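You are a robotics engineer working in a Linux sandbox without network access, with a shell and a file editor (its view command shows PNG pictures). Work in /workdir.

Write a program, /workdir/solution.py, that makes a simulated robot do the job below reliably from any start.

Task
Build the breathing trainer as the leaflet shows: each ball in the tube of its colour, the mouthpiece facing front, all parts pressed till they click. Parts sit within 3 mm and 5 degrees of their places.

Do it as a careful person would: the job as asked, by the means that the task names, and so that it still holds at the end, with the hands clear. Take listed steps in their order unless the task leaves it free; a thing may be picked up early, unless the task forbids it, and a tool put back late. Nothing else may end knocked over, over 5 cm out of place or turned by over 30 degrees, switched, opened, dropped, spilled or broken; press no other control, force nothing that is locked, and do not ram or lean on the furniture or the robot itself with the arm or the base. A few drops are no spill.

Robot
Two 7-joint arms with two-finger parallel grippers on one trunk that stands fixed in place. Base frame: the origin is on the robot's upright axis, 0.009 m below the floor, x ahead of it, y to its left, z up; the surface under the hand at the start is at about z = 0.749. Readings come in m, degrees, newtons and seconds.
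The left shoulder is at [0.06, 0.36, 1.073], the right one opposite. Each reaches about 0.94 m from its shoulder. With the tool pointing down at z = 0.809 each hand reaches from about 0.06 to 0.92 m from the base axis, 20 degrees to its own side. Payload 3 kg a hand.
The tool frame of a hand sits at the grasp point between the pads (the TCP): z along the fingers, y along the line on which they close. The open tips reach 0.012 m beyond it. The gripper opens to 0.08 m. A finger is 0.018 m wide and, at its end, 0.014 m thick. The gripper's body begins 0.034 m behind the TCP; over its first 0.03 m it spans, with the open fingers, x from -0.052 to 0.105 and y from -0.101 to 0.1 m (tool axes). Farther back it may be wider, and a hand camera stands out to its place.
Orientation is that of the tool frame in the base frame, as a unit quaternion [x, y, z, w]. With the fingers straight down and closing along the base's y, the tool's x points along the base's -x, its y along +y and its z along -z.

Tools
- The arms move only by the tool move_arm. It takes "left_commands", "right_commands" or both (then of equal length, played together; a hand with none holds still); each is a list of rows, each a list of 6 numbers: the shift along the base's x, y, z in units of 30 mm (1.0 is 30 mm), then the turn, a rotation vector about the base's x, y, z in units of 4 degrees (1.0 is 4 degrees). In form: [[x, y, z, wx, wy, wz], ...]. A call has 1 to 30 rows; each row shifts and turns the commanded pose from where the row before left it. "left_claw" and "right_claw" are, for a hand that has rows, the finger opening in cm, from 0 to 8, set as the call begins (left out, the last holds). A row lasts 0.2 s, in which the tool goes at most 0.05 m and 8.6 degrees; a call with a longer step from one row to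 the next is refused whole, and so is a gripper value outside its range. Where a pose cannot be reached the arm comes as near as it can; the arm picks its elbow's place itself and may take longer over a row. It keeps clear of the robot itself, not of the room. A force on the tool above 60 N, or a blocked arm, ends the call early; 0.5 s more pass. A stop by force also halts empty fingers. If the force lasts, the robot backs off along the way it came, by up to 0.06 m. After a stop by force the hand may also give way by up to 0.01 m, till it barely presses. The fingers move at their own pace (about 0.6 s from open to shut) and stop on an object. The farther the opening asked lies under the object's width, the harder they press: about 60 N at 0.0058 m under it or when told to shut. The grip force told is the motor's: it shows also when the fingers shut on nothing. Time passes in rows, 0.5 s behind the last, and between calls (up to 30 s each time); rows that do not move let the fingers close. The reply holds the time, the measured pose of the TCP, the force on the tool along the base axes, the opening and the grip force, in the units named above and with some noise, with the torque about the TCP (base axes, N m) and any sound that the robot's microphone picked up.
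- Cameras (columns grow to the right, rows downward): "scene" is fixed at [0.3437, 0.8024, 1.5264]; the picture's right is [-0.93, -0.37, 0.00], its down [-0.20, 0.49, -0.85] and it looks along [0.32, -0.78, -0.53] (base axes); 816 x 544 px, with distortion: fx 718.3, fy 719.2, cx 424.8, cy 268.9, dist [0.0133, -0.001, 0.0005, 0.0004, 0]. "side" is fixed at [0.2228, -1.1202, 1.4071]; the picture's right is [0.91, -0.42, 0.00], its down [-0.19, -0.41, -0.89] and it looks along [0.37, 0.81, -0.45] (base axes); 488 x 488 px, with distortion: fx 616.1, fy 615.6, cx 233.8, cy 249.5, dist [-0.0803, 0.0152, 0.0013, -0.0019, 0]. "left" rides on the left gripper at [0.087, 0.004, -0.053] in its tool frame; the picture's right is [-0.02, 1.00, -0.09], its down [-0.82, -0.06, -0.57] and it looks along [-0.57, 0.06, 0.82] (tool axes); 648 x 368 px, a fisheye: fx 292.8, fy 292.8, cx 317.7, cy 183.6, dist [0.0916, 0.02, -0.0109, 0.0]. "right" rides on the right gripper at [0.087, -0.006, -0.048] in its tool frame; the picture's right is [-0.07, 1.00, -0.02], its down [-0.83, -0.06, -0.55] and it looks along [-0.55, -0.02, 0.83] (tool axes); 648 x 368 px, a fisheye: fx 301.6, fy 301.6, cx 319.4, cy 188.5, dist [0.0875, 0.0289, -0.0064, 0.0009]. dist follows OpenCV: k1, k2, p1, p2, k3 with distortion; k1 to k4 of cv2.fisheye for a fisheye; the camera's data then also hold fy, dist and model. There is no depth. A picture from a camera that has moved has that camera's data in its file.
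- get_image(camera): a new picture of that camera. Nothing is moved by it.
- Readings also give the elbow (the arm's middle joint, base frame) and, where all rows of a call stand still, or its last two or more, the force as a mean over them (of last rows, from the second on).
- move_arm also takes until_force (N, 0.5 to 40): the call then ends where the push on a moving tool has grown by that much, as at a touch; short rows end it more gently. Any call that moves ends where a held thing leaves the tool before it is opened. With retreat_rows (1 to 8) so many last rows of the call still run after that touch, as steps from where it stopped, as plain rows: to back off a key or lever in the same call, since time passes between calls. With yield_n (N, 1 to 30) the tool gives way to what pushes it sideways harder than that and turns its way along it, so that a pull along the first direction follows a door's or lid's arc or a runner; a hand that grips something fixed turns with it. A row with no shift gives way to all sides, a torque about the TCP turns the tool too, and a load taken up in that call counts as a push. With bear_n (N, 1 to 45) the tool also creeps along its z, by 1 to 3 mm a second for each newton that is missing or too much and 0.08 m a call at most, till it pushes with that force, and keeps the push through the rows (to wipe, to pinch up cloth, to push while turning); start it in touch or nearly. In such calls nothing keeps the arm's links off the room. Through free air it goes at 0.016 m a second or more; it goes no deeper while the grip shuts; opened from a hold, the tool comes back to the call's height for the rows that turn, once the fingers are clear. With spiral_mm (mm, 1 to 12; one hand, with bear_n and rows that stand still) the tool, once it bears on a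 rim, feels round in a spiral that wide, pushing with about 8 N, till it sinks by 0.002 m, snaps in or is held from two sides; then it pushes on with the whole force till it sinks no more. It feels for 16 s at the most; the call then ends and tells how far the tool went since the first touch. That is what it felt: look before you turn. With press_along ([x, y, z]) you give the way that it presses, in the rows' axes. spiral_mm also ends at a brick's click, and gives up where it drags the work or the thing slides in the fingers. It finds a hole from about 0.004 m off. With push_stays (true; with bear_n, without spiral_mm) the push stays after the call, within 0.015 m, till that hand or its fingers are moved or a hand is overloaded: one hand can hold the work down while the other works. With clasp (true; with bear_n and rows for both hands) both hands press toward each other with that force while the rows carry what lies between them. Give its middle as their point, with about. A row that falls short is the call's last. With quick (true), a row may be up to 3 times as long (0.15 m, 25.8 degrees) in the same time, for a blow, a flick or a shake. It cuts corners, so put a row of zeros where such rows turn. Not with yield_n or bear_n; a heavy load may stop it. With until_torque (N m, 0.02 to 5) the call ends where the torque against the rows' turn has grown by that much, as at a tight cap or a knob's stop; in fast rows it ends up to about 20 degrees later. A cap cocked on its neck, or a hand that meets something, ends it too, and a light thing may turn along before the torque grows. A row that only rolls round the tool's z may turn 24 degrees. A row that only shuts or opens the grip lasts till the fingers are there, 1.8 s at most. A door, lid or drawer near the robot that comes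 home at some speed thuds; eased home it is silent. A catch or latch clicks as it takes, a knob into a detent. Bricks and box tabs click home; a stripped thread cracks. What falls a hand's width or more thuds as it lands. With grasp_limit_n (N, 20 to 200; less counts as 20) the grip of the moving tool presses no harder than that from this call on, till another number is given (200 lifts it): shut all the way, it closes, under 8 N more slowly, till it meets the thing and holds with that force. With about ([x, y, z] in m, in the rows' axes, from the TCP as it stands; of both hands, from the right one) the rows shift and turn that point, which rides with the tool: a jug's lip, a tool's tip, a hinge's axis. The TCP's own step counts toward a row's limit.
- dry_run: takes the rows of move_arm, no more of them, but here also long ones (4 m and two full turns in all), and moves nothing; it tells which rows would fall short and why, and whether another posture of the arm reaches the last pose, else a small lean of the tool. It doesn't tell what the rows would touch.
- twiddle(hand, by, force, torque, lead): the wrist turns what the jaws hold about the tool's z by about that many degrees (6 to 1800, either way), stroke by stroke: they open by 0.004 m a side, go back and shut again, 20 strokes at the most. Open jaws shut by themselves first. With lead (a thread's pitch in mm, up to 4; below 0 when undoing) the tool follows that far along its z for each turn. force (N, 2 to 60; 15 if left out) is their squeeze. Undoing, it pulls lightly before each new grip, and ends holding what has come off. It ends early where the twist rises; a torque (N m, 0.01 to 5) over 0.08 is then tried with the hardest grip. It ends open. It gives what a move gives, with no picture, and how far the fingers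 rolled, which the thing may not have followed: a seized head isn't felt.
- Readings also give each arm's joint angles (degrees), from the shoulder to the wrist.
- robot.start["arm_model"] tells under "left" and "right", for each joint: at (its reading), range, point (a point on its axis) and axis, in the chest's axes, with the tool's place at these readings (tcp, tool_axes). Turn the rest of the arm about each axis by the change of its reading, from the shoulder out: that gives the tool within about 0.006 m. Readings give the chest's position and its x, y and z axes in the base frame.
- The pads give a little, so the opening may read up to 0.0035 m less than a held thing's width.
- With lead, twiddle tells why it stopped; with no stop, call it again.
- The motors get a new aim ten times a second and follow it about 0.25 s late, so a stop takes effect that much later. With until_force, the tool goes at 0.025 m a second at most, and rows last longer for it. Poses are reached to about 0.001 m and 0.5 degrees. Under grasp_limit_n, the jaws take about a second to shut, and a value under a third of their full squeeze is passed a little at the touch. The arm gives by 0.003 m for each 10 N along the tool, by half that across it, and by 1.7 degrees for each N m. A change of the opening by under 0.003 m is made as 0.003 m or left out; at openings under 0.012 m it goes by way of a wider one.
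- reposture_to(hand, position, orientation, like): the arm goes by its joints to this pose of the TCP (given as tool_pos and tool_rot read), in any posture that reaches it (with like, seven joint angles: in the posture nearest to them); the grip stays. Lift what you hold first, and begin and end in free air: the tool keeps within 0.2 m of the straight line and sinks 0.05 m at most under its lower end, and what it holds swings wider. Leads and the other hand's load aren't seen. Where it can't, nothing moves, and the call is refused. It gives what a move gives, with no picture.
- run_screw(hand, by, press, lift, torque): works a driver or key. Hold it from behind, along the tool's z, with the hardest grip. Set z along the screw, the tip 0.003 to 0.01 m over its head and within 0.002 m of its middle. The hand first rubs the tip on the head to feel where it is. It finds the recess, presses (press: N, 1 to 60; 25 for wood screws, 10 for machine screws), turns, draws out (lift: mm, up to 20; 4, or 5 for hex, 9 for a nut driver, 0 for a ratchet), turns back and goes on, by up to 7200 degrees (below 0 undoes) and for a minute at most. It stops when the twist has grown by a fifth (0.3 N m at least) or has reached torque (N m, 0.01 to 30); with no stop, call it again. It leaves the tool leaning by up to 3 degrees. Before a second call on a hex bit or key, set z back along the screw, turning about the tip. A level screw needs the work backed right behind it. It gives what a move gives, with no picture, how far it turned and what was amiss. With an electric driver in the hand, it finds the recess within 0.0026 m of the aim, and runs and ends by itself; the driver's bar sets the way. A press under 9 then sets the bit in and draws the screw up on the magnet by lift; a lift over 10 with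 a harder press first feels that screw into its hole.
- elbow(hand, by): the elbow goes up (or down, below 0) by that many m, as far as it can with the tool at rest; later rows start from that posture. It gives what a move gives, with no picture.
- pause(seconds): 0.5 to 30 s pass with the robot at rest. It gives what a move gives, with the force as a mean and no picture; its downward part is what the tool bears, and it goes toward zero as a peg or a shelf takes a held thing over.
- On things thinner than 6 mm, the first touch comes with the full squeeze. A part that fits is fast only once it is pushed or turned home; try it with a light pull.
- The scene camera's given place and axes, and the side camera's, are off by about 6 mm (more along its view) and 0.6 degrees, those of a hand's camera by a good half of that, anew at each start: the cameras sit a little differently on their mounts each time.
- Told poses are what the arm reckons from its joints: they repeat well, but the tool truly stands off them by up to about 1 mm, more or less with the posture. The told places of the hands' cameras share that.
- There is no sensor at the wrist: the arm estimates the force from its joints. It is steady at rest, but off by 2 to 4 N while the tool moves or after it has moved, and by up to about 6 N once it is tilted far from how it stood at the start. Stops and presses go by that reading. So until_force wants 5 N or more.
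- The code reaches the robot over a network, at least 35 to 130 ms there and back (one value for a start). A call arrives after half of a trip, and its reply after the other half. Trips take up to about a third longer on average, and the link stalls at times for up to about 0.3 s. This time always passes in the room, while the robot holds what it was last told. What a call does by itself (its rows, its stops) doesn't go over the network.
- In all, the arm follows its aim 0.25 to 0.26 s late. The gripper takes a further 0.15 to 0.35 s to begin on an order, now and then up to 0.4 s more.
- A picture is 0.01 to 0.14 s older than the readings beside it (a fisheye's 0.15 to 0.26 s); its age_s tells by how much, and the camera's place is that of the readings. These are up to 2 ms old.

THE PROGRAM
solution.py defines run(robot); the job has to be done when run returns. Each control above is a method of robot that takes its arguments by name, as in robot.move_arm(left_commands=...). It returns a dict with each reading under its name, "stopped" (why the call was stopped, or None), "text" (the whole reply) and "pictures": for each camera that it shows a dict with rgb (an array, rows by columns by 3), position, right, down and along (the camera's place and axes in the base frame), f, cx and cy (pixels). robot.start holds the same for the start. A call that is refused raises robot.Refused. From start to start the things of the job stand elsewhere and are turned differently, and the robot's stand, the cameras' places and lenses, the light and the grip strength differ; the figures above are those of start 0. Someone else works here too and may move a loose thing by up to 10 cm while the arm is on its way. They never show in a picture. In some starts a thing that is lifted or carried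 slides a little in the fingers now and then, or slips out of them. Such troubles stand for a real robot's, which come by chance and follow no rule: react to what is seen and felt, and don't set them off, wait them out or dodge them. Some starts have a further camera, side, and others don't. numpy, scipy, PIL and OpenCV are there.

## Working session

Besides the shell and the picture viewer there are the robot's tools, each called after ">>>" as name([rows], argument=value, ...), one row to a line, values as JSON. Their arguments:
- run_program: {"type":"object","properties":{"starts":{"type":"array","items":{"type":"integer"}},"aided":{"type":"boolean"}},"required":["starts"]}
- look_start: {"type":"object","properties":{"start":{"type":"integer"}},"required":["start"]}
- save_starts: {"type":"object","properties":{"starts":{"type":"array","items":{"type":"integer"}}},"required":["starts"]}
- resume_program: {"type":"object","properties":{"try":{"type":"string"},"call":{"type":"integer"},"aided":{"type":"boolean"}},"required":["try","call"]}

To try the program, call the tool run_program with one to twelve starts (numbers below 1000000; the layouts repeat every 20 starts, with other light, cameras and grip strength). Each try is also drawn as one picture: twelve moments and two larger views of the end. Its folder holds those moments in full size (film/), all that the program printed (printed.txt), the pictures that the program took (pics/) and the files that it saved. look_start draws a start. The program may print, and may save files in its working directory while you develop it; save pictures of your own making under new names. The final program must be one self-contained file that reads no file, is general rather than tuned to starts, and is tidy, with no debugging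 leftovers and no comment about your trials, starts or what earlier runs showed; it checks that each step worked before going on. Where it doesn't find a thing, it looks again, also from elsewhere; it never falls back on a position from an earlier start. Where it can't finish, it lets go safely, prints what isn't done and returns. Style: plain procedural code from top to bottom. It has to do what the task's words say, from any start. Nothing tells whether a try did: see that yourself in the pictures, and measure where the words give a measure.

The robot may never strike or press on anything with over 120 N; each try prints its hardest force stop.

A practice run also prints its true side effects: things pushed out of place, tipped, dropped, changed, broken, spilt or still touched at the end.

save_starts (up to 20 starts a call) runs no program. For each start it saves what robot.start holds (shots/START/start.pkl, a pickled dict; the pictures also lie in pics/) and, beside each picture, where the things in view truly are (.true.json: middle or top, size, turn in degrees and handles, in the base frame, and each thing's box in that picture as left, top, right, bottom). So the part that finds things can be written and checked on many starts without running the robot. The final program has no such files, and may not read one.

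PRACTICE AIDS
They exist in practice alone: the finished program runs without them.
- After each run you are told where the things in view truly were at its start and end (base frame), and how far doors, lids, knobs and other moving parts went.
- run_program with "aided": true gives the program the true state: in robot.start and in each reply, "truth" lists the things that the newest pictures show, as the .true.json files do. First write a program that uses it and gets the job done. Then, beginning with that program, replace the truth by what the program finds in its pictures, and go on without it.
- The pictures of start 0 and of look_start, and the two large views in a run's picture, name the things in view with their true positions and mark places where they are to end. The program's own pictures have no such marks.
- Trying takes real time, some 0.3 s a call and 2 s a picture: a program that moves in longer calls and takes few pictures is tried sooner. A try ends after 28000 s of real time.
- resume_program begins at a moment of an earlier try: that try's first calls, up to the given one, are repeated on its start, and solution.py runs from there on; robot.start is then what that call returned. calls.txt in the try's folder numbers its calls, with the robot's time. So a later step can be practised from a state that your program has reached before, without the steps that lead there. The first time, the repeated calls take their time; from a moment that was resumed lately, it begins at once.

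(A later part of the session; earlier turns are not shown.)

```bash
cd /workdir && cut -c1-200 runs/021_start12/trace.txt; cat src/p9*.py
```

```text
   2 (0.3 0.3 18.4) [0. 0. 0.] [-1. -2. -2.] [0.572, -0.03, 0.837] 0 [0.58, -0.03] 0
   3 stopped row 8 (right hand): the force on the tool changed by as much as was a (579.2 -30.1 825.6)
   4 (0.0 0.2 10.8) [ 0.   0.  -0.1] [ 1. -0.  4.] [0.572, -0.03, 0.829] 0 [0.58, -0.03] 0
   6  (0.0 0.4 10.3) [ 0.   0.  -0.1] [1. 0. 6.] [0.572, -0.03, 0.829] 0 [0.58, -0.03] 0
   8  (-0.1 0.2 9.6) [ 0.1  0.  -0.1] [ 1. -1.  8.] [0.572, -0.03, 0.829] 0 [0.58, -0.03] 0
  10  (-0.1 0.1 9.3) [ 0.2 -0.1 -0.1] [0. 1. 9.] [0.572, -0.03, 0.828] 0 [0.58, -0.03] 0
  12  (-0.1 0.4 9.1) [-0.2 -0.1 -0. ] [-1. -2. 10.] [0.572, -0.03, 0.828] 0 [0.58, -0.03] 0
  14  (0.0 0.4 8.8) [0.1 0.1 0. ] [-1.  0. 13.] [0.572, -0.03, 0.828] 0 [0.58, -0.03] 0
  15  stir (579.5 -29.9 823.2) 12
  16  (0.3 0.4 8.4) [0.1 0.1 0. ] [-2.  0. 12.] [0.573, -0.03, 0.827] 1 [0.58, -0.03] 0
  17  stir (579.5 -29.9 823.2) 10
  18  (0.3 0.4 8.4) [-0.   0.2  0. ] [-2. -1. 10.] [0.573, -0.03, 0.827] 1 [0.58, -0.03] 0
  20  (0.3 0.3 8.3) [0.1 0.1 0. ] [-2.  0. 12.] [0.573, -0.03, 0.827] 1 [0.58, -0.03] 0
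  22  (0.3 0.3 8.3) [0.1 0.1 0. ] [-2. -0. 14.] [0.573, -0.03, 0.827] 1 [0.58, -0.03] 0
  23  stir (580.2 -31.2 820.7) 9
  24  (1.0 -0.9 5.9) [ 0.  -0.5 -0. ] [ 0. -2.  9.] [0.574, -0.031, 0.825] 4 [0.58, -0.031] 0
  26  (1.1 -0.9 5.9) [ 0.  -0.3 -0. ] [ 0. -1.  4.] [0.574, -0.031, 0.825] 4 [0.58, -0.031] 0
  26 press -> limit 12 above lowest -1.1 f 4 
  28  (1.1 -0.9 5.9) [ 0.  -0.3 -0. ] [-1. -2.  8.] [0.574, -0.031, 0.825] 4 [0.58, -0.031] 0
  30  (1.1 -1.0 5.9) [ 0.1 -0.5  0. ] [-1. -1. 11.] [0.574, -0.031, 0.825] 4 [0.58, -0.031] 0
  32  (1.1 -0.9 5.8) [ 0.2 -0.5  0. ] [-3. -1. 15.] [0.574, -0.031, 0.825] 4 [0.58, -0.031] 0
  34  (1.0 -0.9 5.5) [ 0.2 -0.6 -0.1] [-1. -2. 18.] [0.574, -0.031, 0.825] 4 [0.58, -0.031] 0
  36  (0.8 -0.4 5.2) [-0.3 -0.3  0.4] [-2. -2. 21.] [0.574, -0.031, 0.825] 4 [0.58, -0.031] 0
  38  (0.7 -0.6 4.8) [ 0.2 -0.9 -0.2] [-2. -1. 25.] [0.574, -0.031, 0.824] 4 [0.58, -0.031] 0
  40  (0.9 -0.6 4.7) [ 0.3 -0.3 -0.2] [-3. -1. 26.] [0.574, -0.031, 0.824] 4 [0.58, -0.031] 0
  42  (1.1 -0.6 4.5) [-0.2 -0.3  0.2] [-2. -2. 27.] [0.574, -0.031, 0.824] 4 [0.58, -0.031] 0
  44  (1.0 -0.7 4.4) [ 0.1 -0.5  0.2] [ 1.  1. 28.] [0.574, -0.031, 0.824] 4 [0.58, -0.031] 0
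  46  (1.1 -0.7 4.3) [ 0.1 -0.6  0.2] [ 0.  0. 30.] [0.574, -0.031, 0.824] 4 [0.58, -0.031] 0
  48  (1.2 -0.7 4.4) [ 0.1 -0.5  0.2] [1. 1. 4.] [0.574, -0.031, 0.824] 4 [0.58, -0.031] 0
  48 press -> limit 30 above lowest 7.9 f 4 
  62 seen_in_seat -> mouthpiece 0.62 off(0.0 -0.1 4.4) 5 err(-2.1 -0.2 -4.9) tilt 0/5 yaw -90/-90 
  67  stopped row 11 (right hand): the force on the tool changed by as much as was  (588.8 -31.1 832.8)
  69  (9.4 -0.9 20.5) [  39.3    0.3 -175.7] [ 0.  0. -1.] [0.574, -0.031, 0.825] 5 [0.58, -0.031] 0
  72   (9.5 -0.8 20.7) [  39.1    0.3 -175.7] [-1. -0.  3.] [0.574, -0.031, 0.825] 5 [0.58, -0.031] 0
  74   (9.5 -0.8 20.7) [  39.1    0.3 -175.7] [-2. -1.  7.] [0.574, -0.031, 0.825] 5 [0.58, -0.031] 0
  76   (9.5 -0.8 20.7) [-39.8  -0.4 175.5] [-3. -0. 11.] [0.574, -0.031, 0.825] 5 [0.58, -0.031] 0
  78   (9.6 -0.8 20.7) [-39.8  -0.6 175.5] [-3. -1. 15.] [0.574, -0.031, 0.825] 5 [0.581, -0.031] 0
  80   (9.8 -0.6 20.5) [ 3.870e+01  1.000e-01 -1.756e+02] [-2. -1. 17.] [0.575, -0.031, 0.825] 6 [0.581, -0.031] 0
  82   (9.9 -0.6 20.2) [-39.8  -0.4 175.3] [-2. -2. 19.] [0.575, -0.031, 0.825] 6 [0.581, -0.031] 0
  84   (10.1 -0.4 20.0) [-39.4  -0.2 175.4] [-1. -1. 24.] [0.575, -0.031, 0.825] 6 [0.581, -0.031] 0
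  86   (10.3 -0.2 18.9) [  39.4    0.3 -175.5] [ 1. -0. 24.] [0.574, -0.031, 0.825] 5 [0.58, -0.031] 0
  88   (10.3 -0.4 17.7) [  39.6    0.3 -175.4] [ 1.  1. 25.] [0.574, -0.031, 0.824] 5 [0.58, -0.031] 0
  90   (10.2 -0.5 17.3) [-39.6  -0.2 175.4] [ 2.  1. 28.] [0.574, -0.031, 0.824] 5 [0.58, -0.031] 0
  92   (10.4 -0.6 17.1) [-39.6  -0.2 175.4] [ 1.  0. 32.] [0.574, -0.031, 0.824] 5 [0.58, -0.031] 0
  94   (10.5 -0.5 16.8) [  38.6    0.5 -175.7] [-0. -1. 34.] [0.574, -0.031, 0.824] 5 [0.58, -0.031] 0
  95   heard snap [1, 4]
  95   stopped row 1 (right hand): the force on the tool passed its limit at 72 N (t (589.6 -31.1 827.6)
  95   !! EXC in press Setback('the right hand was stopped as it pressed') ['press', 'nn', 'nudge']


# ---------------------------------------------------------------- building

# Where fingertips press on a part that stands in its seat, and how far they are open (mm).
PRESS_SPOTS = {"tube": (0, 0, TUBE_LENGTH, 14), "top": (0, -3, 18, 30),
               "filter": (0, 0, FILTER_HEIGHT, 13), "mouthpiece": (0, -1, 19, 26)}


def work_places(job):
    """Poses of the base that face the robot in reach of both hands: cost, pose and the parts in the way."""
    skins = {name: thinned(apply(pose, job["models"][name]["skin"]), 0.008)
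             for name, pose in job["poses"].items() if name != "base"}
    skins["clutter"] = job["clutter"][np.abs(job["clutter"][:, 1]) < 0.35]
    poses = [frame(turn(UP, yaw), (x, y, job["bench"]))
             for x, y, yaw in product(np.arange(0.58, 0.75, 0.015), np.arange(-0.15, 0.151, 0.015), (-90, -105, -75))]
    places = []
    for pose in [job["poses"]["base"]] + poses:
        cost = np.sum(((pose[:2, 3] - (0.64, 0.0)) / (0.07, 0.1)) ** 2) + (wrap(heading(pose[:3, 0]) + 90) / 25) ** 2
        cost += 10 * ramp(within_bench(job, apply(pose, job["models"]["base"]["corners"])).min(), 0.0, -0.04)
        blocking = []
        for name, skin in skins.items():
            x, y, _ = unapply(pose, skin).T / job["scale"]
            if ((np.abs(x) < 0.085) & (np.abs(y) < 0.071)).any():
                blocking.append(name)
                cost += 100 if name == "clutter" else 4 if "ball" in name else 1.3
            elif ((np.abs(x) < 0.105) & (np.abs(y + 0.025) < 0.115)).any():
                cost += 0.4
        places.append((cost - 0.7 * (not places), pose, blocking if places else []))
    return sorted(places, key=lambda place: place[0])


def bring_base(job):
    """Makes room and carries the base by its post to where both hands can work on it."""
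    for _ in range(8):
        _, pose, blocking = work_places(job)[0]
        if pose is job["poses"]["base"]:
            return
        if "clutter" not in blocking and any(move_aside(job, name, work_area(job, pose)) for name in blocking):
            continue
        views = locate(job, "base")
        goals = [(cost, pose) for cost, pose, blocking in work_places(job) if not blocking][:12]
        if goals[0][1] is job["poses"]["base"] or relocate(job, "base", goals, views):
            locate(job, "base")
            return
        if not relocate(job, "base", spare_places(job, "base", job["poses"]["base"], np.zeros((0, 3))), views):
            make_room(job, "base")


def make_room(job, name):
    """Moves away the nearest loose part that can be moved."""
    skin = thinned(apply(job["poses"][name], job["models"][name]["skin"]), 0.008)
    gaps = {other: gap_to(job, other, skin).min() for other in job["poses"] if other not in [name, "base"] + job["fitted"]}
    keep_free = np.vstack([work_area(job, job["poses"]["base"]), middle_of(job, name) + lathe([(0.05, 0), (0.12, 0)])])
    if not any(move_aside(job, other, keep_free) for other in sorted(gaps, key=gaps.get) if gaps[other] < 0.12):
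        raise Setback("there is no way to get at the %s" % name)


def release_pose(job, name):
    """Where the hand lets go of a part: in its seat, or for a ball in its tube's mouth."""
    seat, depth = seat_of(job, name)
    return (shifted(seat, (depth - 0.001) * UP), 0.004) if "ball" in name else (seat, depth)


def check_base(job, hand, views):
    """Follows the base in pictures; where they don't show it well, the other hand looks."""
    pose, agreed = fit_on_bench(job, "base", job["poses"]["base"], views, (14, 8, 4, 2))
    if agreed < 0.45 or sum(len(edges["points"]) for edges in edges_in(job, views, "base", pose, 2)) < 120:
        aim = apply(job["poses"]["base"], 0.03 * UP)
        views = views + peek(job, OTHER[hand], aim)
        agreed, pose = best_first([rated(job, "base", pose, views)] + search(job, "base", views, aim))[0]
    if agreed < 0.42:
        raise Setback("the base is no longer where it was")
    set_pose(job, "base", pose)


def line_up(job, hand, name, doubt):
    """Brings a held part just over its seat, measuring both on the way. Gives the tool pose that seats it."""
    for attempt in range(3):
        goal, depth = release_pose(job, name)
        cost, planned = placing(job, hand, [(0.0, goal)])
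        if not np.isfinite(cost):
            raise Setback("the %s can't be brought to its seat as it is held" % name)
        in_front = -0.02 * goal[:3, 1] * (name in ("filter", "mouthpiece"))
        travel(job, hand, overhead(job, hand, shifted(planned, in_front + (depth + 0.03) * UP), 0.0)[0])
        check_base(job, hand, check_hold(job, hand, doubt and not attempt))
        goal, in_hand = release_pose(job, name)[0], job["held"][hand]["pose"]
        if job["models"][name]["round"]:
            rotation = (planned @ in_hand)[:3, :3]
            goal[:3, :3] = swing(rotation[:, 2], UP) @ rotation
        tool = above_floor(job, name, goal, (goal @ np.linalg.inv(in_hand))[None], opening(job, hand))[0][0]
        if np.abs(planned - tool)[:3, :3].max() < 0.06 and np.abs(planned - tool)[:3, 3].max() < 0.006:
            steer(job, hand, shifted(tool, (depth + 0.02) * UP), until_force=8)
            steer(job, hand, shifted(tool, (depth + 0.006) * UP), until_force=8)
            return tool
    raise Setback("the %s could not be lined up with its seat" % name)


def insert(job, hand, name):
    """Pushes a held part into its seat, as hard as the grip allows, and lets go."""
    for attempt in range(3):
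        tool = line_up(job, hand, name, attempt > 0)
        depth = release_pose(job, name)[1]
        feel_down(job, hand, tool)
        if "ball" in name:
            return let_go(job, hand, 0.009)
        inside = tool[2, 3] + depth - 0.005
        if tool_pose(job, hand)[2, 3] > inside:
            press(job, hand, 12, inside - 0.001, (0.0015, 0.0015, 0.003))
        if tool_pose(job, hand)[2, 3] < inside or job["clicked"]:
            press(job, hand, min(HARDEST_PRESS, job["reading"][hand + "_grasp_force"]), tool[2, 3] - 0.0035)
            return let_go(job, hand)
        steer(job, hand, shifted(tool_pose(job, hand), (depth + 0.01) * UP), pace=0.005)
    raise Setback("the %s does not go into its seat" % name)


def press_home(job, name, pose):
    """Presses a part that stands in its seat with the fingertips; the mouthpiece astride its elbow."""
    *spot, width = np.array(PRESS_SPOTS[job["models"][name]["type"]]) * job["scale"] / 1000
    yaws = heading(pose[:3, 1]) + np.array((0, 180) if name == "mouthpiece" else ANY_TURN)
    cost, hand, tool = fingertip_pose(job, [apply(pose, spot)], width, obstacles(job, name), range(-35, 36, 10), yaws)
    if not np.isfinite(cost):
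        raise Setback("there is no room to press the %s" % name)
    if touch(job, hand, tool, width, 0.005):
        if name == "mouthpiece":
            nudge(job, hand, [0.003 * UP])
            set_fingers(job, hand, 0.0, grasp_limit_n=200)
        press(job, hand, HARDEST_PRESS, tool[2, 3] - 0.012)
        set_fingers(job, hand, width + 0.006 * (name == "mouthpiece"))
    back_off(job, hand)


def ball_shows(job, name, views):
    """Whether a ball's hue shows through its tube, just over the deck."""
    points = apply(seat_of(job, name)[0], sphere(3, 6) * job["scale"] / 1000)
    seen = np.array([np.median(colours_at(job, view, project(job, view, points[None])), 1) for view in views], np.float32)
    hue, saturation, _ = cv2.cvtColor(seen, cv2.COLOR_RGB2HSV)[:, 0].T
    return bool(np.any((np.abs(wrap(hue - PAINTS[name.split()[0]][0])) < 28) & (saturation > 0.15)))


def seen_in_seat(job, name):
    """The pose in which a part is seen to stand in its seat, or None."""
    views = view_trainer(job, name)
    seat, depth = seat_of(job, name)
    if "ball" in name:
        return seat if ball_shows(job, name, views) else None
    spread = (0.0005, 0.0005, 0.005, 3.0, 3.0, 0.01 if job["models"][name]["round"] else 10.0)
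    agreed, pose = best_first(fit(job, name, shifted(seat, rise * UP), views, seat, spread, (10, 7, 4, 2))[::-1]
                              for rise in (0.0, 0.004, 0.008))[0]
    x, y, z = unapply(seat, pose[:3, 3])
    return pose if agreed > 0.35 and np.hypot(x, y) < 0.004 and -0.003 < z < depth else None


def view_trainer(job, name):
    """Pictures of a part's seat from the front."""
    for _ in range(2):
        base = job["poses"]["base"]
        aim = (middle_of(job, name) + apply(base, 0.03 * UP)) / 2
        views = look(job, aim, 2, 0.21, side=-3 * base[:3, 1])
        pose, agreed = fit_on_bench(job, "base", base, views, (14, 8, 4, 2))
        if agreed > 0.45:
            set_pose(job, "base", pose)
            break
        locate(job, "base")
    return views


def fetch(job, name):
    """Gets a part into a hand, by a grasp with which it can be seated. Gives that hand."""
    for attempt in range(6):
        views = locate(job, name)
        route = plan_route(job, name, [(0.0, release_pose(job, name)[0])], "ball" not in name, True)
        if route:
            return get_hold(job, name, route, views)
        if attempt == 3:
            make_room(job, "base")
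        elif not (stand_up(job, name, views) or move_aside(job, name, work_area(job, job["poses"]["base"]))):
            make_room(job, name)
    raise Setback("no grasp brings the %s to its seat" % name)


def fit_part(job, name):
    """Fetches a part, seats it and checks that it is home."""
    before = [other for other in job["fitted"] if other != name]
    if name not in job["fitted"]:
        insert(job, fetch(job, name), name)
    set_fitted(job, before, [name])
    pose = seen_in_seat(job, name)
    for _ in range(2):
        if pose is not None and not job["clicked"] and "ball" not in name:
            press_home(job, name, pose)
            pose = seen_in_seat(job, name)
    if not job["clicked"] and (pose is None or pose[2, 3] > job["poses"][name][2, 3] + 0.0025):
        set_fitted(job, before)
        raise Setback("the %s is not in its seat" % name)
    if not job["clicked"] and "ball" not in name:
        print("The %s sits in its place and was pressed hard, but no click was heard." % name)
    set_fitted(job, before + [name])


def persist(job, step, *arguments):
    """Tries a step till it works. Tells whether it did."""
    for attempt in range(6):
        try:
            if attempt or job["held"]:
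                free_hands(job)
            if attempt and step is fit_part:
                locate(job, "base")
            step(job, *arguments)
            return True
        except Exception as trouble:
            print("Setback: %s." % trouble)
    return False


def start_job(robot):
    """All that the program knows; the bench's height and the kit's scale are first guesses."""
    job = {"robot": robot, "reading": robot.start, "clicked": False, "idle": np.zeros(3), "bench": 0.745, "order": COLOURS,
           "shapes": kit_shapes(COLOURS), "poses": {}, "held": {}, "fitted": [], "gains": {}, "lenses": {},
           "clutter": np.zeros((1, 3)), "dice": np.random.default_rng(0),
           "arms": {hand: read_arm(robot.start, hand) for hand in HANDS},
           "mounts": {hand: np.eye(4) for hand in HANDS}}
    for hand in HANDS:
        camera = make_view(job, hand, robot.start["pictures"][hand])["told"]
        job["lenses"][hand] = np.linalg.inv(tool_pose(job, hand)) @ camera
    set_scale(job, 1.0)
    return job


def run(robot):
    job = start_job(robot)
    ready = persist(job, survey)
    if ready:
        persist(job, bring_base)
    left, middle, right = job["order"]
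    to_do = [colour + kind for kind in (" tube", " ball") for colour in (middle, left, right)]
    to_do += ["top", "filter", "mouthpiece"]
    while ready and to_do and persist(job, fit_part, to_do[0]):
        to_do.pop(0)
    persist(job, free_hands)
    print("Not done: " + ", ".join(to_do) + "." if to_do else "The breathing trainer is built.")
```

```bash
cd /workdir && cat src/p1*.py src/p2*.py; tail -3 runs/021_start12/calls.txt | cut -c1-600
```

```text
"""Builds the breathing trainer: tubes, balls, top, filter and mouthpiece, in the leaflet's order.

Parts are found by colour and measured by fitting their outlines in the hand cameras' pictures.
Lengths are in metres, angles in degrees, poses are 4 x 4 matrices in the base frame.
"""
from itertools import permutations, product

import cv2
import numpy as np
from scipy import ndimage
from scipy.spatial import ConvexHull, cKDTree
from scipy.spatial.transform import Rotation

HANDS = ("left", "right")
OTHER = {"left": "right", "right": "left"}
SIDE = {"left": 1.0, "right": -1.0}
COLOURS = ("red", "yellow", "green")
EX, EY, UP = np.eye(3)
FINGERS_DOWN = np.diag([-1.0, 1.0, -1.0])


class Setback(Exception):
    """A step did not work as planned."""


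# ---------------------------------------------------------------- geometry

def unit(v):
    v = np.asarray(v, float)
    return v / (np.linalg.norm(v, axis=-1, keepdims=True) + 1e-12)


def turn(axis, degrees):
    return Rotation.from_rotvec(np.radians(degrees) * np.asarray(axis, float)).as_matrix()


def frame(rotation=np.eye(3), position=(0.0, 0.0, 0.0)):
    pose = np.eye(4)
    pose[:3, :3] = rotation
    pose[:3, 3] = position
    return pose


def shifted(pose, by):
    pose = np.array(pose)
    pose[..., :3, 3] += by
    return pose


def apply(pose, points):
    return np.asarray(points, float) @ pose[:3, :3].T + pose[:3, 3]


def unapply(pose, points):
    return (np.asarray(points, float) - pose[:3, 3]) @ pose[:3, :3]


def angle_between(a, b):
    return np.degrees(np.arccos(np.clip(np.sum(unit(a) * unit(b), axis=-1), -1, 1)))


def heading(v):
    return np.degrees(np.arctan2(v[..., 1], v[..., 0]))


def wrap(degrees):
    return (degrees + 180.0) % 360.0 - 180.0


def swing(a, b):
    """The least rotation that takes direction a to direction b."""
    axis = np.cross(a, b)
    if np.linalg.norm(axis) < 1e-9:
        axis = np.cross(a, [0.6, 0.8, 0.0])
    return turn(unit(axis), angle_between(a, b))


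def twist_between(a, b):
    """The rotation vector that takes pose a to pose b."""
    return Rotation.from_matrix(b[:3, :3] @ a[:3, :3].T).as_rotvec(degrees=True)


def ramp(x, low, high):
    return np.clip((x - low) / (high - low), 0.0, 1.0)


def best_first(scored):
    return sorted(scored, key=lambda entry: -entry[0])


def cheapest(*plans):
    return min(plans, key=lambda plan: plan[0])


# ---------------------------------------------------------------- part shapes (drawn in mm, at scale 1)

# Hue, its tolerance, and the saturations over which a paint's match rises and falls again.
PAINTS = {
    "red": (0, 13, 0.28, 0.50, 2.0, 3.0),
    "yellow": (47, 9, 0.45, 0.68, 2.0, 3.0),
    "green": (126, 25, 0.22, 0.45, 2.0, 3.0),
    "blue": (206, 12, 0.22, 0.48, 2.0, 3.0),
    "teal": (168, 16, 0.12, 0.28, 0.62, 0.8),
    "orange": (18, 9, 0.24, 0.45, 2.0, 3.0),
    "white": (0, 180, -2.0, -1.0, 0.10, 0.30),
    "clear": (0, 180, -2.0, -1.0, 0.07, 0.19),
    "dark": (0, 180, -2.0, -1.0, 0.35, 0.6),
}
PAINT = {name: k for k, name in enumerate(PAINTS)}
PAINT_TABLE = np.array(list(PAINTS.values()), np.float32)
SMOOTH, CREASE, PRINT = range(3)

PITCH, ROW_Y, POST_Y, PORT_Y = 43.0, 14.2, 43.2, -35.6  # places on the base; its front is -y
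DECK, POST_TOP, PORT_TOP = 24.0, 115.0, 38.0
TUBE_RADIUS, TUBE_LENGTH, BALL_RADIUS, FILTER_HEIGHT = 14.5, 105.0, 10.5, 48.0
SEATS = {"tube": (ROW_Y, 10.0, 14.0), "ball": (ROW_Y, 20.5, 105.0), "top": (ROW_Y + 10.0, 107.0, 8.0),
         "filter": (PORT_Y, DECK, 14.0), "mouthpiece": (PORT_Y, 58.0, 14.0)}  # y, z and depth
SPOUT = frame(turn(EX, 55.0), (0.0, 0.0, 24.6))


def circle(radius, z, x=0.0, y=0.0, count=32):
    a = np.arange(count) * 2 * np.pi / count
    return np.stack([x + radius * np.cos(a), y + radius * np.sin(a), np.full(count, z)], 1)


def lathe(profile, x=0.0, y=0.0):
    return np.vstack([circle(radius, z, x, y) for radius, z in profile])


def sphere(radius, z):
    a = np.radians(np.arange(-82.5, 83, 15))
    return lathe(zip(1.005 * radius * np.cos(a), z + 1.005 * radius * np.sin(a)))


def slab(length, width, height, radius=8.0):
    a = np.radians([90 * corner + 22.5 * k for corner in range(4) for k in range(5)])
    x = np.repeat([1, -1, -1, 1], 5) * (length / 2 - radius) + radius * np.cos(a)
    y = np.repeat([1, 1, -1, -1], 5) * (width / 2 - radius) + radius * np.sin(a)
    return np.vstack([np.stack([x, y, np.full(20, z)], 1) for z in (0.0, height)])


def spout_oval(half_width, half_height, along):
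    return apply(SPOUT, circle(1.0, along) * [half_width, half_height, 1.0])


def strokes(a, b, face1, face2, outward, kind, paint):
    """Cuts edges into short strokes that can be looked for in a picture."""
    count = np.ceil(np.linalg.norm(b - a, axis=1) / 1.6).astype(int)
    edge = np.repeat(np.arange(len(a)), count)
    index = np.arange(len(edge)) - np.repeat(np.cumsum(count) - count, count)
    step = (b - a)[edge] / count[edge, None]
    return {"at": a[edge] + step * (index[:, None] + 0.5), "step": step, "face1": face1[edge],
            "face2": face2[edge], "outward": outward[edge], "kind": kind[edge],
            "paint": np.full(len(edge), PAINT[paint])}


def solid(points, paint, sharpest=180):
    """A convex piece: its edges, its bounding planes and points on its skin."""
    hull = ConvexHull(points)
    normals = hull.equations[:, :3]
    face, neighbour = np.repeat(np.arange(len(normals)), 3), hull.neighbors.ravel()
    a, b = (points[hull.simplices[:, order].ravel()] for order in ([1, 2, 0], [2, 0, 1]))
    bend = angle_between(normals[face], normals[neighbour])
    real = (face < neighbour) & (bend > 0.1) & (bend < sharpest)
    face1, face2 = normals[face[real]], normals[neighbour[real]]
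    edges = strokes(a[real], b[real], face1, face2, face1 + face2, np.where(bend[real] > 36, CREASE, SMOOTH), paint)
    shares = np.array([(i, j, 40 - i - j) for i in range(41) for j in range(41 - i)]) / 40
    skin = (shares @ points[hull.simplices]).reshape(-1, 3)
    kept = np.unique(np.round(skin / 3.5), axis=0, return_index=True)[1]
    return {"edges": edges, "planes": np.unique(hull.equations.round(5), axis=0), "corners": points,
            "skin": skin[kept], "normals": normals[kept // len(shares)], "paint": paint}


def printed(points, paint, normal=UP, hole=False):
    """A closed outline on a flat face, painted inside (outside for a hole)."""
    ahead, normals = np.roll(points, -1, 0), np.tile(normal, (len(points), 1))
    outward = ((points + ahead) / 2 - points.mean(0)) * (-1 if hole else 1)
    return {"edges": strokes(points, ahead, normals, normals, outward, np.full(len(points), PRINT), paint)}


def hoop(z, outward, paint, facing):
    """A border of a tube's band, seen from outside (facing 1) or through the wall (facing -1)."""
    points, normals = circle(TUBE_RADIUS + 0.1, z), circle(facing, 0)
    return {"edges": strokes(points, np.roll(points, -1, 0), normals, normals, circle(0, outward),
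                             np.full(len(points), PRINT), paint)}


def patch(piece, count=60):
    """Some of a piece's skin, to be checked for its paint."""
    chosen = np.random.default_rng(0).permutation(len(piece["skin"]))[:count]
    return piece["skin"][chosen], piece["normals"][chosen], piece["paint"]


def flat_patch(points, paint):
    return points, np.tile(UP, (len(points), 1)), paint


def shape(kind, pieces, patches, beacon, rests, round_about_z=False):
    """beacon: paint, place and radius of what shows from afar. rests: what points up as the part lies."""
    solids = [piece for piece in pieces if "planes" in piece]
    corners = np.vstack([piece["corners"] for piece in solids])
    middle = (corners.min(0) + corners.max(0)) / 2
    model = {key: np.concatenate([piece["edges"][key] for piece in pieces]) for key in pieces[0]["edges"]}
    return dict(model, type=kind, corners=corners, middle=middle, patches=patches, beacon=beacon,
                radius=np.linalg.norm(corners - middle, axis=1).max(), rests=unit(rests), round=round_about_z,
                skin=np.vstack([piece["skin"] for piece in solids]),
                solids=[piece["planes"] for piece in solids],
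                opaque=[piece["planes"] for piece in solids if piece["paint"] != "clear"])


def base_shape(order):
    pieces = [solid(slab(140, 112, DECK), "blue"),
              solid(lathe([(6, DECK), (6, POST_TOP - 1.5), (4.5, POST_TOP)], 0, POST_Y), "blue"),
              solid(lathe([(10.9, DECK), (10.9, PORT_TOP - 1.8), (9.1, PORT_TOP)], 0, PORT_Y), "blue"),
              printed(circle(8.1, PORT_TOP, 0, PORT_Y), "dark")]
    patches = [patch(pieces[0], 150), patch(pieces[1], 30)]
    for k, colour in enumerate(order):
        x = (k - 1) * PITCH
        pieces += [printed(circle(20.3, DECK + 0.1, x, ROW_Y), colour),
                   printed(circle(16.3, DECK + 0.1, x, ROW_Y), colour, hole=True)]
        patches.append(flat_patch(circle(18.3, DECK, x, ROW_Y, 16), colour))
    return shape("base", pieces, patches, ("blue", (0, 0, DECK), 60), [UP])


def top_shape(order):
    pieces = [solid(slab(128, 58, 18), "blue"), printed(circle(8, 0, 0, 19), "blue", -UP)]
    patches = [patch(pieces[0], 150)]
    for k, colour in enumerate(order):
        middle = np.array([(k - 1) * PITCH, -11.5, 18.1])
        arrow = circle(11.5, 0, count=3) @ turn(UP, -90).T
        pieces += [printed(middle + arrow, colour), printed(circle(16.5, 0, middle[0], -10), "blue", -UP)]
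        patches.append(flat_patch(middle + 0.4 * arrow, colour))
    return shape("top", pieces, patches, ("blue", (0, 0, 12), 35), [UP, -UP])


def tube_shape(colour):
    band = solid(lathe([(TUBE_RADIUS + 0.1, 65.5), (TUBE_RADIUS + 0.1, 87.4)]), colour, 36)
    wall = solid(lathe([(TUBE_RADIUS - 0.3, 0), (TUBE_RADIUS - 0.3, TUBE_LENGTH)]), "clear")
    hoops = [hoop(z, outward, paint, facing)
             for z, outward in ((65.5, -1), (87.4, 1)) for paint, facing in ((colour, 1), ("clear", -1))]
    return shape("tube", [band, wall] + hoops, [patch(band), patch(wall)], (colour, (0, 0, 76.5), 14), [UP, EX, -UP], True)


def ball_shape(colour):
    piece = solid(sphere(BALL_RADIUS, 0), colour)
    return shape("ball", [piece], [patch(piece)], (colour, (0, 0, 0), 11), [UP], True)


def filter_shape():
    pieces = [solid(lathe([(24.1, 23), (24.1, 27)]), "orange"),
              solid(lathe([(14.3, 16), (24, 20), (24, 30), (11, 34)]), "white"),
              solid(lathe([(11, 34), (11, FILTER_HEIGHT - 1.5), (9.7, FILTER_HEIGHT)]), "white"),
              solid(lathe([(14.3, 0), (14.3, 20)]), "white"),
              printed(circle(8.8, FILTER_HEIGHT), "white", hole=True)]
    patches = [(circle(24, 25), circle(1, 0), "orange"), patch(pieces[1]), patch(pieces[2], 20)]
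    return shape("filter", pieces, patches, ("white", (0, 0, 28), 20), [UP, (0.9, 0, 0.44), (0.8, 0, -0.6), -UP], True)


def mouthpiece_shape():
    pieces = [solid(lathe([(14.3, 0), (14.3, 18), (11.5, 20.3)]), "teal"),
              solid(sphere(10.5, 23), "teal"),
              solid(np.vstack([spout_oval(9.9, 8.4, 0), spout_oval(12.6, 8.8, 14), spout_oval(13.9, 9.2, 30)]), "teal"),
              solid(np.vstack([spout_oval(14.7, 10.3, 29.5), spout_oval(14.7, 10.3, 32)]), "teal"),
              printed(spout_oval(11.8, 7.8, 32), "teal", SPOUT[:3, 2]),
              printed(circle(12.3, 0), "teal", -UP)]
    on_back = [turn(SPOUT[:3, 2], roll) @ turn(EX, 142) @ UP for roll in (0, -25, 25, -55, 55, -90, 90)]
    return shape("mouthpiece", pieces, [patch(pieces[k], 50) for k in (0, 2, 3)], ("teal", (0, -8, 25), 20), [UP] + on_back)


def scaled(model, scale):
    """A shape in metres, at this kit's size."""
    k = scale / 1000
    result = dict(model, **{key: model[key] * k for key in ("at", "step", "corners", "middle", "radius", "skin")})
    for key in ("solids", "opaque"):
        result[key] = [planes * [1, 1, 1, k] for planes in model[key]]
    result["screens"] = result["opaque"]
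    result["patches"] = [(points * k, normals, paint) for points, normals, paint in model["patches"]]
    paint, place, radius = model["beacon"]
    result["beacon"] = (paint, np.array(place) * k, radius * k)
    return result


def kit_shapes(order):
    """order: the sockets' colours from left to right."""
    shapes = {"base": base_shape(order), "top": top_shape(order)}
    shapes.update({colour + " tube": tube_shape(colour) for colour in COLOURS})
    shapes.update({"mouthpiece": mouthpiece_shape(), "filter": filter_shape()})
    shapes.update({colour + " ball": ball_shape(colour) for colour in COLOURS})
    return shapes


def set_scale(job, scale):
    job["scale"] = scale
    job["models"] = {name: scaled(model, scale) for name, model in job["shapes"].items()}


def set_fitted(job, names, unproven=()):
    """Notes what is fitted to the base. From now on it is seen as part of the base; unproven parts only hide it."""
    base = scaled(job["shapes"]["base"], job["scale"])
    job["fitted"] = list(dict.fromkeys([*names, *unproven]))
    set_pose(job, "base", job["poses"]["base"])
    for name in job["fitted"]:
        model, seat = job["models"][name], unapply(job["poses"]["base"], job["poses"][name][:3, 3])
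        base["screens"] = base["screens"] + [planes @ frame(position=-seat) for planes in model["opaque"]]
        if name not in unproven and "ball" not in name:
            for key in ("at", "step", "face1", "face2", "outward", "kind", "paint"):
                base[key] = np.concatenate([base[key], model[key] + seat if key == "at" else model[key]])
            base["patches"] += [(points + seat, normals, paint) for points, normals, paint in model["patches"]
                                if paint != "clear"]
    job["models"]["base"] = base


def resting(job, name, rotation, place):
    """The pose of a part that lies on the bench with its middle over a place."""
    model = job["models"][name]
    position = np.array([place[0], place[1], 0.0]) - rotation @ model["middle"]
    position[2] = job["bench"] - (model["corners"] @ rotation[2]).min()
    return frame(rotation, position)


def middle_of(job, name):
    return apply(job["poses"][name], job["models"][name]["middle"])


def gap_to(job, name, points):
    """About how far points are outside a part."""
    local = unapply(job["poses"][name], points)
    return np.min([(local @ planes[:, :3].T + planes[:, 3]).max(-1) for planes in job["models"][name]["solids"]], 0)


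def seat_of(job, name):
    """Where a part belongs on the base, and how deep it goes in."""
    colour, kind = name.split()[0], job["models"][name]["type"]
    x = PITCH * (job["order"].index(colour) - 1) if colour in COLOURS else 0.0
    y, z, depth = SEATS[kind]
    millimetre = job["scale"] / 1000
    return job["poses"]["base"] @ frame(position=np.array([x, y, z]) * millimetre), depth * millimetre


def set_pose(job, name, pose):
    """Notes a part's pose; what is fitted to the base goes with it."""
    job["poses"][name] = pose
    for fitted in job["fitted"]:
        job["poses"][fitted] = seat_of(job, fitted)[0]
804 1180.0 s move_arm
805 1180.0 s get_image
806 1181.2 s move_arm
```

```bash
cd /workdir && cat dev/harness.py; for s in 10 11 14 15; do echo == $s; grep -n -A14 'line_up -> mouthpiece' runs/016_start$s/trace.txt | cut -c1-170 | head -24; done
```

```text
# ======== DEV HARNESS
import pickle,time,traceback
np.set_printoptions(legacy='1.25')
TN={'base':'trainer base','top':'trainer top','filter':'breath filter','mouthpiece':'mouthpiece',**{c+' tube':c+' banded tube' for c in COLOURS},**{c+' ball':c+' ball' for c in COLOURS}}
_S=dict(n=0,TR={},job=None,depth=0,k=0); _F=open('trace.txt','w')
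def _log(*a): _F.write(f"{_S['n']:4d} "+' '*_S['depth']+' '.join(str(x) for x in a)+'\n'); _F.flush()
def _mm(v): return '('+' '.join(f'{1000*x:.1f}' for x in v)+')'
def _err(job,name):
    t=_S['TR'].get(TN[name])
    if not t or name not in job['poses']: return ''
    p=job['poses'][name]; s=f"err{_mm(middle_of(job,name)-t['centre'])}"
    if 'ball' not in name: s+=f" tilt {angle_between(p[:3,2],UP):.0f}/{t['tilt']}"
    if not job['models'][name]['round']: s+=f" yaw {heading(p[:3,0]):.0f}/{t['yaw']:.0f}"
    return s+(f" age{_S['n']-t['n']}" if _S['n']-t['n']>3 else '')
def _dump(job,tag,*extra):
    pickle.dump(({k:v for k,v in job.items() if k not in('robot','shapes','models')},_S['TR'],extra),open(f"d{_S['n']:04d}_{tag.replace(' ','_')}.pkl",'wb'))
_call=call
def call(job,control,**a):
    _S['job']=job; _S['n']+=1
    if _S['n']>2000 or _S['k']>7: _S['n']=_S['k']=0; raise GeneratorExit('abort')
    r=_call(job,control,**a)
    for t in r.get('truth',[]) if control=='get_image' else []: _S['TR'][t['name']]=dict(t,n=_S['n'])
    h='left' if 'left_commands' in a else 'right'
    if len(a.get(h+'_commands',[]))==14 and not any(x[2] for x in a[h+'_commands']): _log('stir',_mm(tool_pose(job,h)[:3,3]),round(force_on(job,h)[2]))
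    if r.get('heard'): _log('heard',r['heard'],[round(force_on(job,h)[2]) for h in HANDS])
    if r.get('stopped'): _log('stopped',r['stopped'][11:80],_mm(tool_pose(job,h)[:3,3]))
    if control=='reposture_to' or 'spiral_mm' in a: _log('!!',control,'spiral' if 'spiral_mm' in a else '')
    if control=='dry_run' and 'fall short' in r['text']: _log('dry',r['text'][:200].replace('\n',' '),joint_angles(job,h))
    return r
def _wrap(fn,before=None,after=None):
    f=globals()[fn]
    def g(job,*a,**k):
        t=time.process_time()
        if before: _log(fn,before(job,*a))
        _S['depth']+=1
        try: r=f(job,*a,**k)
        except Exception as e:
            if not hasattr(e,'seen'): e.seen=1; _S['k']+=1; _log('!! EXC in',fn,repr(e)[:200],[x.name for x in traceback.extract_tb(e.__traceback__)][1:6]); _dump(job,'exc')
            raise
        finally: _S['depth']-=1
        if after: _log(fn,'->',after(job,r,*a),f'[{time.process_time()-t:.0f}s]' if time.process_time()-t>4 else '')
        return r
    globals()[fn]=g
def _tool(T): return f'{_mm(T[:3,3])} lean {lean_of(T):.0f} yaw {yaw_of(T):.0f}'
for _f in('bring_base','free_hands'): _wrap(_f,lambda job:'')
for _f in('move_aside','make_room','drag','stand_up','fit_part','hand_over','put_down'): _wrap(_f,lambda job,n,*a:n)
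_wrap('pick')
_wrap('calibrate_on_base',None,lambda job,r,a:[round(agreement(job,'base',job['poses']['base'],[v]),2) for v in r])
_wrap('survey',None,lambda job,r:(_dump(job,'survey'),f"scale {job['scale']:.3f}/{_S['TR'].get('trainer base',{'size':[0]})['size'][0]/.14:.3f} {job['order']} {_err(job,'base')} missing {[n for n in TN if n not in job['poses']]}")[1])
_wrap('feel_bench',lambda job:round(job['bench'],4),lambda job,r:f"{r} {job['bench']:.4f} {_S['TR'].get('trainer base',{}).get('foot_top_z')}")
_wrap('inspect',None,lambda job,r,n,l:(_dump(job,'inspect '+n,n,r),f"{n} {r[0]:.2f} at {_mm(r[1][:3,3])} tilt {angle_between(r[1][:3,2],UP):.0f} {_err(dict(job,poses={n:r[1]}),n)}")[1])
_wrap('plan_route',None,lambda job,r,n,g,m,*a:(_dump(job,'plan '+n,n,g,m),f"{n} "+(f"{r['cost']:.1f} {r['hand']} handover={bool(r['onward'])} at{_mm(r['grasp'][:3,3])} {_tool(job['poses'][n]@r['grasp'])}" if r else 'NONE'))[1])
_slid=slid_pose
def slid_pose(job,h,v):
    r=_slid(job,h,v); _S['slid']=r[0]; _dump(job,'hold '+job['held'][h]['name'],job['held'][h]['name'],h,v); return r
def _hold(job,r,h,v):
    n=job['held'][h]['name']; return f"{n} {agreement(job,n,job['poses'][n],v):.2f} w{opening(job,h)*1000:.1f} f{job['reading'][h+'_grasp_force']:.0f} {_err(job,n)} v{len(v)} slid {_S.pop('slid',0):.2f} {'ALARM' if r else ''}"
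_wrap('measure_hold',None,_hold)
_wrap('peek',None,lambda job,r,*a:len(r))
_wrap('check_base',None,lambda job,r,h,v:f"{agreement(job,'base',job['poses']['base'],v):.2f} n{sum(len(e['points']) for e in edges_in(job,v,'base',job['poses']['base'],2))} {_err(job,'base')}")
_wrap('search_tumbled',None,lambda job,r,n,*a:[round(x[0],2) for x in r[:2]])
_wrap('line_up',None,lambda job,r,h,*a:h+_tool(r))
_wrap('press',None,lambda job,r,h,l,lo,*a:f"limit {l:.0f} above lowest {1000*(tool_pose(job,h)[2,3]-lo):.1f} f {force_on(job,h)[2]:.0f}")
_wrap('insert',None,lambda job,r,*a:job['clicked'])
_wrap('press_home',None,lambda job,r,*a:job['clicked'])
_vt=view_trainer
def view_trainer(job,n):
    v=_S['v']=_vt(job,n); _dump(job,'seated '+n,n,v); return v
_wrap('seen_in_seat',None,lambda job,r,n:f"!! {n} NOT SEATED {_err(job,n)}" if r is None else f"{n} {agreement(job,n,r,_S['v']):.2f} off{_mm(unapply(job['poses'][n],r[:3,3]))} {angle_between(r[:3,2],UP):.0f} {_err(job,n)}")
_run=run
def run(robot):
    t=time.process_time()
    try: _run(robot)
    except GeneratorExit: print('ABORTED')
    job=_S['job']
    if 'truth' in robot.start:
        call(job,'get_image',camera='scene'); b=_S['TR']['trainer base']; set_scale(job,b['size'][0]/.14)
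        set_pose(job,'base',frame(turn(UP,b['yaw']),b['centre'][:2]+[b['foot_top_z'][0]]))
        _log('FINAL',*[n.replace(' ','')[:7]+_err(job,n)[3:] for n in job['fitted']])
    _log('cpu',round(time.process_time()-t))
== 10
== 11
== 14
== 15
```

```bash
cd /workdir && for s in 10 11 14 15; do echo == $s; awk '/fit_part filter/{p=1} p' runs/016_start$s/trace.txt | grep -E 'fit_part|line_up|stopped|heard|press|insert|spiral|seat' | cut -c1-170 | head -24; done
```

```text
== 10
 720 fit_part filter
 764   line_up -> right(606.0 -57.3 812.5) lean 30 yaw 174 
 765   stopped row 7 (right hand): the force on the tool changed by as much as was a (606.0 -57.1 825.1)
 769   press -> limit 12 above lowest -0.2 f 2 
 778    heard snap [-2, 41]
 782   press -> limit 50.0 above lowest 3.8 f 3 
 785  insert -> True 
 797  is_seated -> filter True 0.63 err(0.7 0.1 -0.1) tilt 0/0 
 797 fit_part mouthpiece
 851   line_up -> left(592.3 -57.2 832.3) lean 20 yaw 179 
 852   stopped row 7 (left hand): the force on the tool changed by as much as was as (592.8 -58.4 846.2)
 861   press -> limit 12 above lowest 0.2 f 3 
 865    heard snap [15, 2]
 870   press -> limit 50.0 above lowest 6.4 f 4 
 874  insert -> True 
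 885  is_seated -> mouthpiece True 0.62 err(1.1 0.2 -0.8) tilt 0/3 yaw -91/-90 
== 11
 883 fit_part filter
 917   line_up -> left(607.7 30.5 812.9) lean 30 yaw 175 
 918   stopped row 6 (left hand): the force on the tool changed by as much as was as (607.6 30.6 824.9)
 922   press -> limit 12 above lowest -1.2 f 1 
 929    heard snap [33, 0]
 934   press -> limit 50.0 above lowest 4.0 f 4 
 937  insert -> True 
 948  is_seated -> filter True 0.66 err(0.6 -0.1 0.1) tilt 0/0 
 948 fit_part mouthpiece
 997   line_up -> right(594.3 29.9 833.5) lean 20 yaw -179 
 998   stopped row 6 (right hand): the force on the tool changed by as much as was a (594.4 30.2 845.8)
1006   press -> limit 12 above lowest 2.3 f 2 
1040   line_up -> right(594.5 30.0 832.1) lean 20 yaw -180 
1041   stopped row 7 (right hand): the force on the tool changed by as much as was a (594.2 30.9 844.2)
1047   press -> limit 12 above lowest -1.1 f 2 
1051    heard snap [0, 14]
1056   press -> limit 50.0 above lowest 3.8 f 4 
1059  insert -> True [4s]
1070  is_seated -> mouthpiece True 0.63 err(-0.5 -1.1 -0.1) tilt 0/1 yaw -90/-89 
== 14
 843 fit_part filter
 873   line_up -> right(602.4 137.0 813.1) lean 30 yaw -175 
 874   stopped row 8 (right hand): the force on the tool changed by as much as was a (602.6 137.2 826.1)
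 880   press -> limit 12 above lowest 3.6 f -1 
 901   line_up -> right(602.3 137.8 812.7) lean 30 yaw -176 
 902   stopped row 8 (right hand): the force on the tool changed by as much as was a (603.1 138.0 825.8)
 907   press -> limit 12 above lowest -1.5 f -1 
 915    heard snap [2, 30]
 921   press -> limit 50.0 above lowest 4.2 f 3 
 924  insert -> True 
 935  is_seated -> filter True 0.65 err(0.7 0.2 -0.5) tilt 0/0 
 935 fit_part mouthpiece
1006   line_up -> left(589.2 139.5 834.4) lean 20 yaw -1 
1007   stopped row 11 (left hand): the force on the tool changed by as much as was a (589.0 138.5 840.8)
1012    heard snap [21, 1]
1016   press -> limit 50.0 above lowest 4.4 f 2 
1019  insert -> True 
1030  is_seated -> mouthpiece True 0.40 err(-0.1 1.7 -1.5) tilt 0/2 yaw -91/-92 
== 15
1095 fit_part filter
1133 fit_part filter
1189   line_up -> right(635.9 10.1 810.5) lean 30 yaw 164 
1190   stopped row 10 (right hand): the force on the tool changed by as much as was  (635.6 9.7 812.6)
1193    heard snap [1, 16]
1198   press -> limit 50.0 above lowest 4.3 f 3 
1201  insert -> True 
1213  is_seated -> filter True 0.62 err(0.5 -0.5 -0.7) tilt 0/0 
1213 fit_part mouthpiece
1284   stopped row 13 (right hand): the force on the tool changed by as much as was  (654.0 -289.5 771.7)
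1303 fit_part mouthpiece
1369   stopped row 12 (right hand): the force on the tool changed by as much as was  (667.2 -289.3 773.6)
1387 fit_part mouthpiece
1482   stopped row 13 (right hand): the force on the tool changed by as much as was  (677.8 -289.6 772.0)
1500 fit_part mouthpiece
1566   stopped row 13 (right hand): the force on the tool changed by as much as was  (689.8 -290.2 771.8)
1584 fit_part mouthpiece
1649   stopped row 13 (right hand): the force on the tool changed by as much as was  (690.2 -290.3 772.7)
1667 fit_part mouthpiece
1733   line_up -> right(621.1 17.1 831.5) lean 10 yaw 164 
1734   stopped row 7 (right hand): the force on the tool changed by as much as was a (621.1 17.4 845.0)
1743   press -> limit 12 above lowest 2.1 f 6 
1766   line_up -> right(622.2 17.7 831.2) lean 10 yaw 163 
1767   stopped row 8 (right hand): the force on the tool changed by as much as was a (622.1 17.9 843.0)
```

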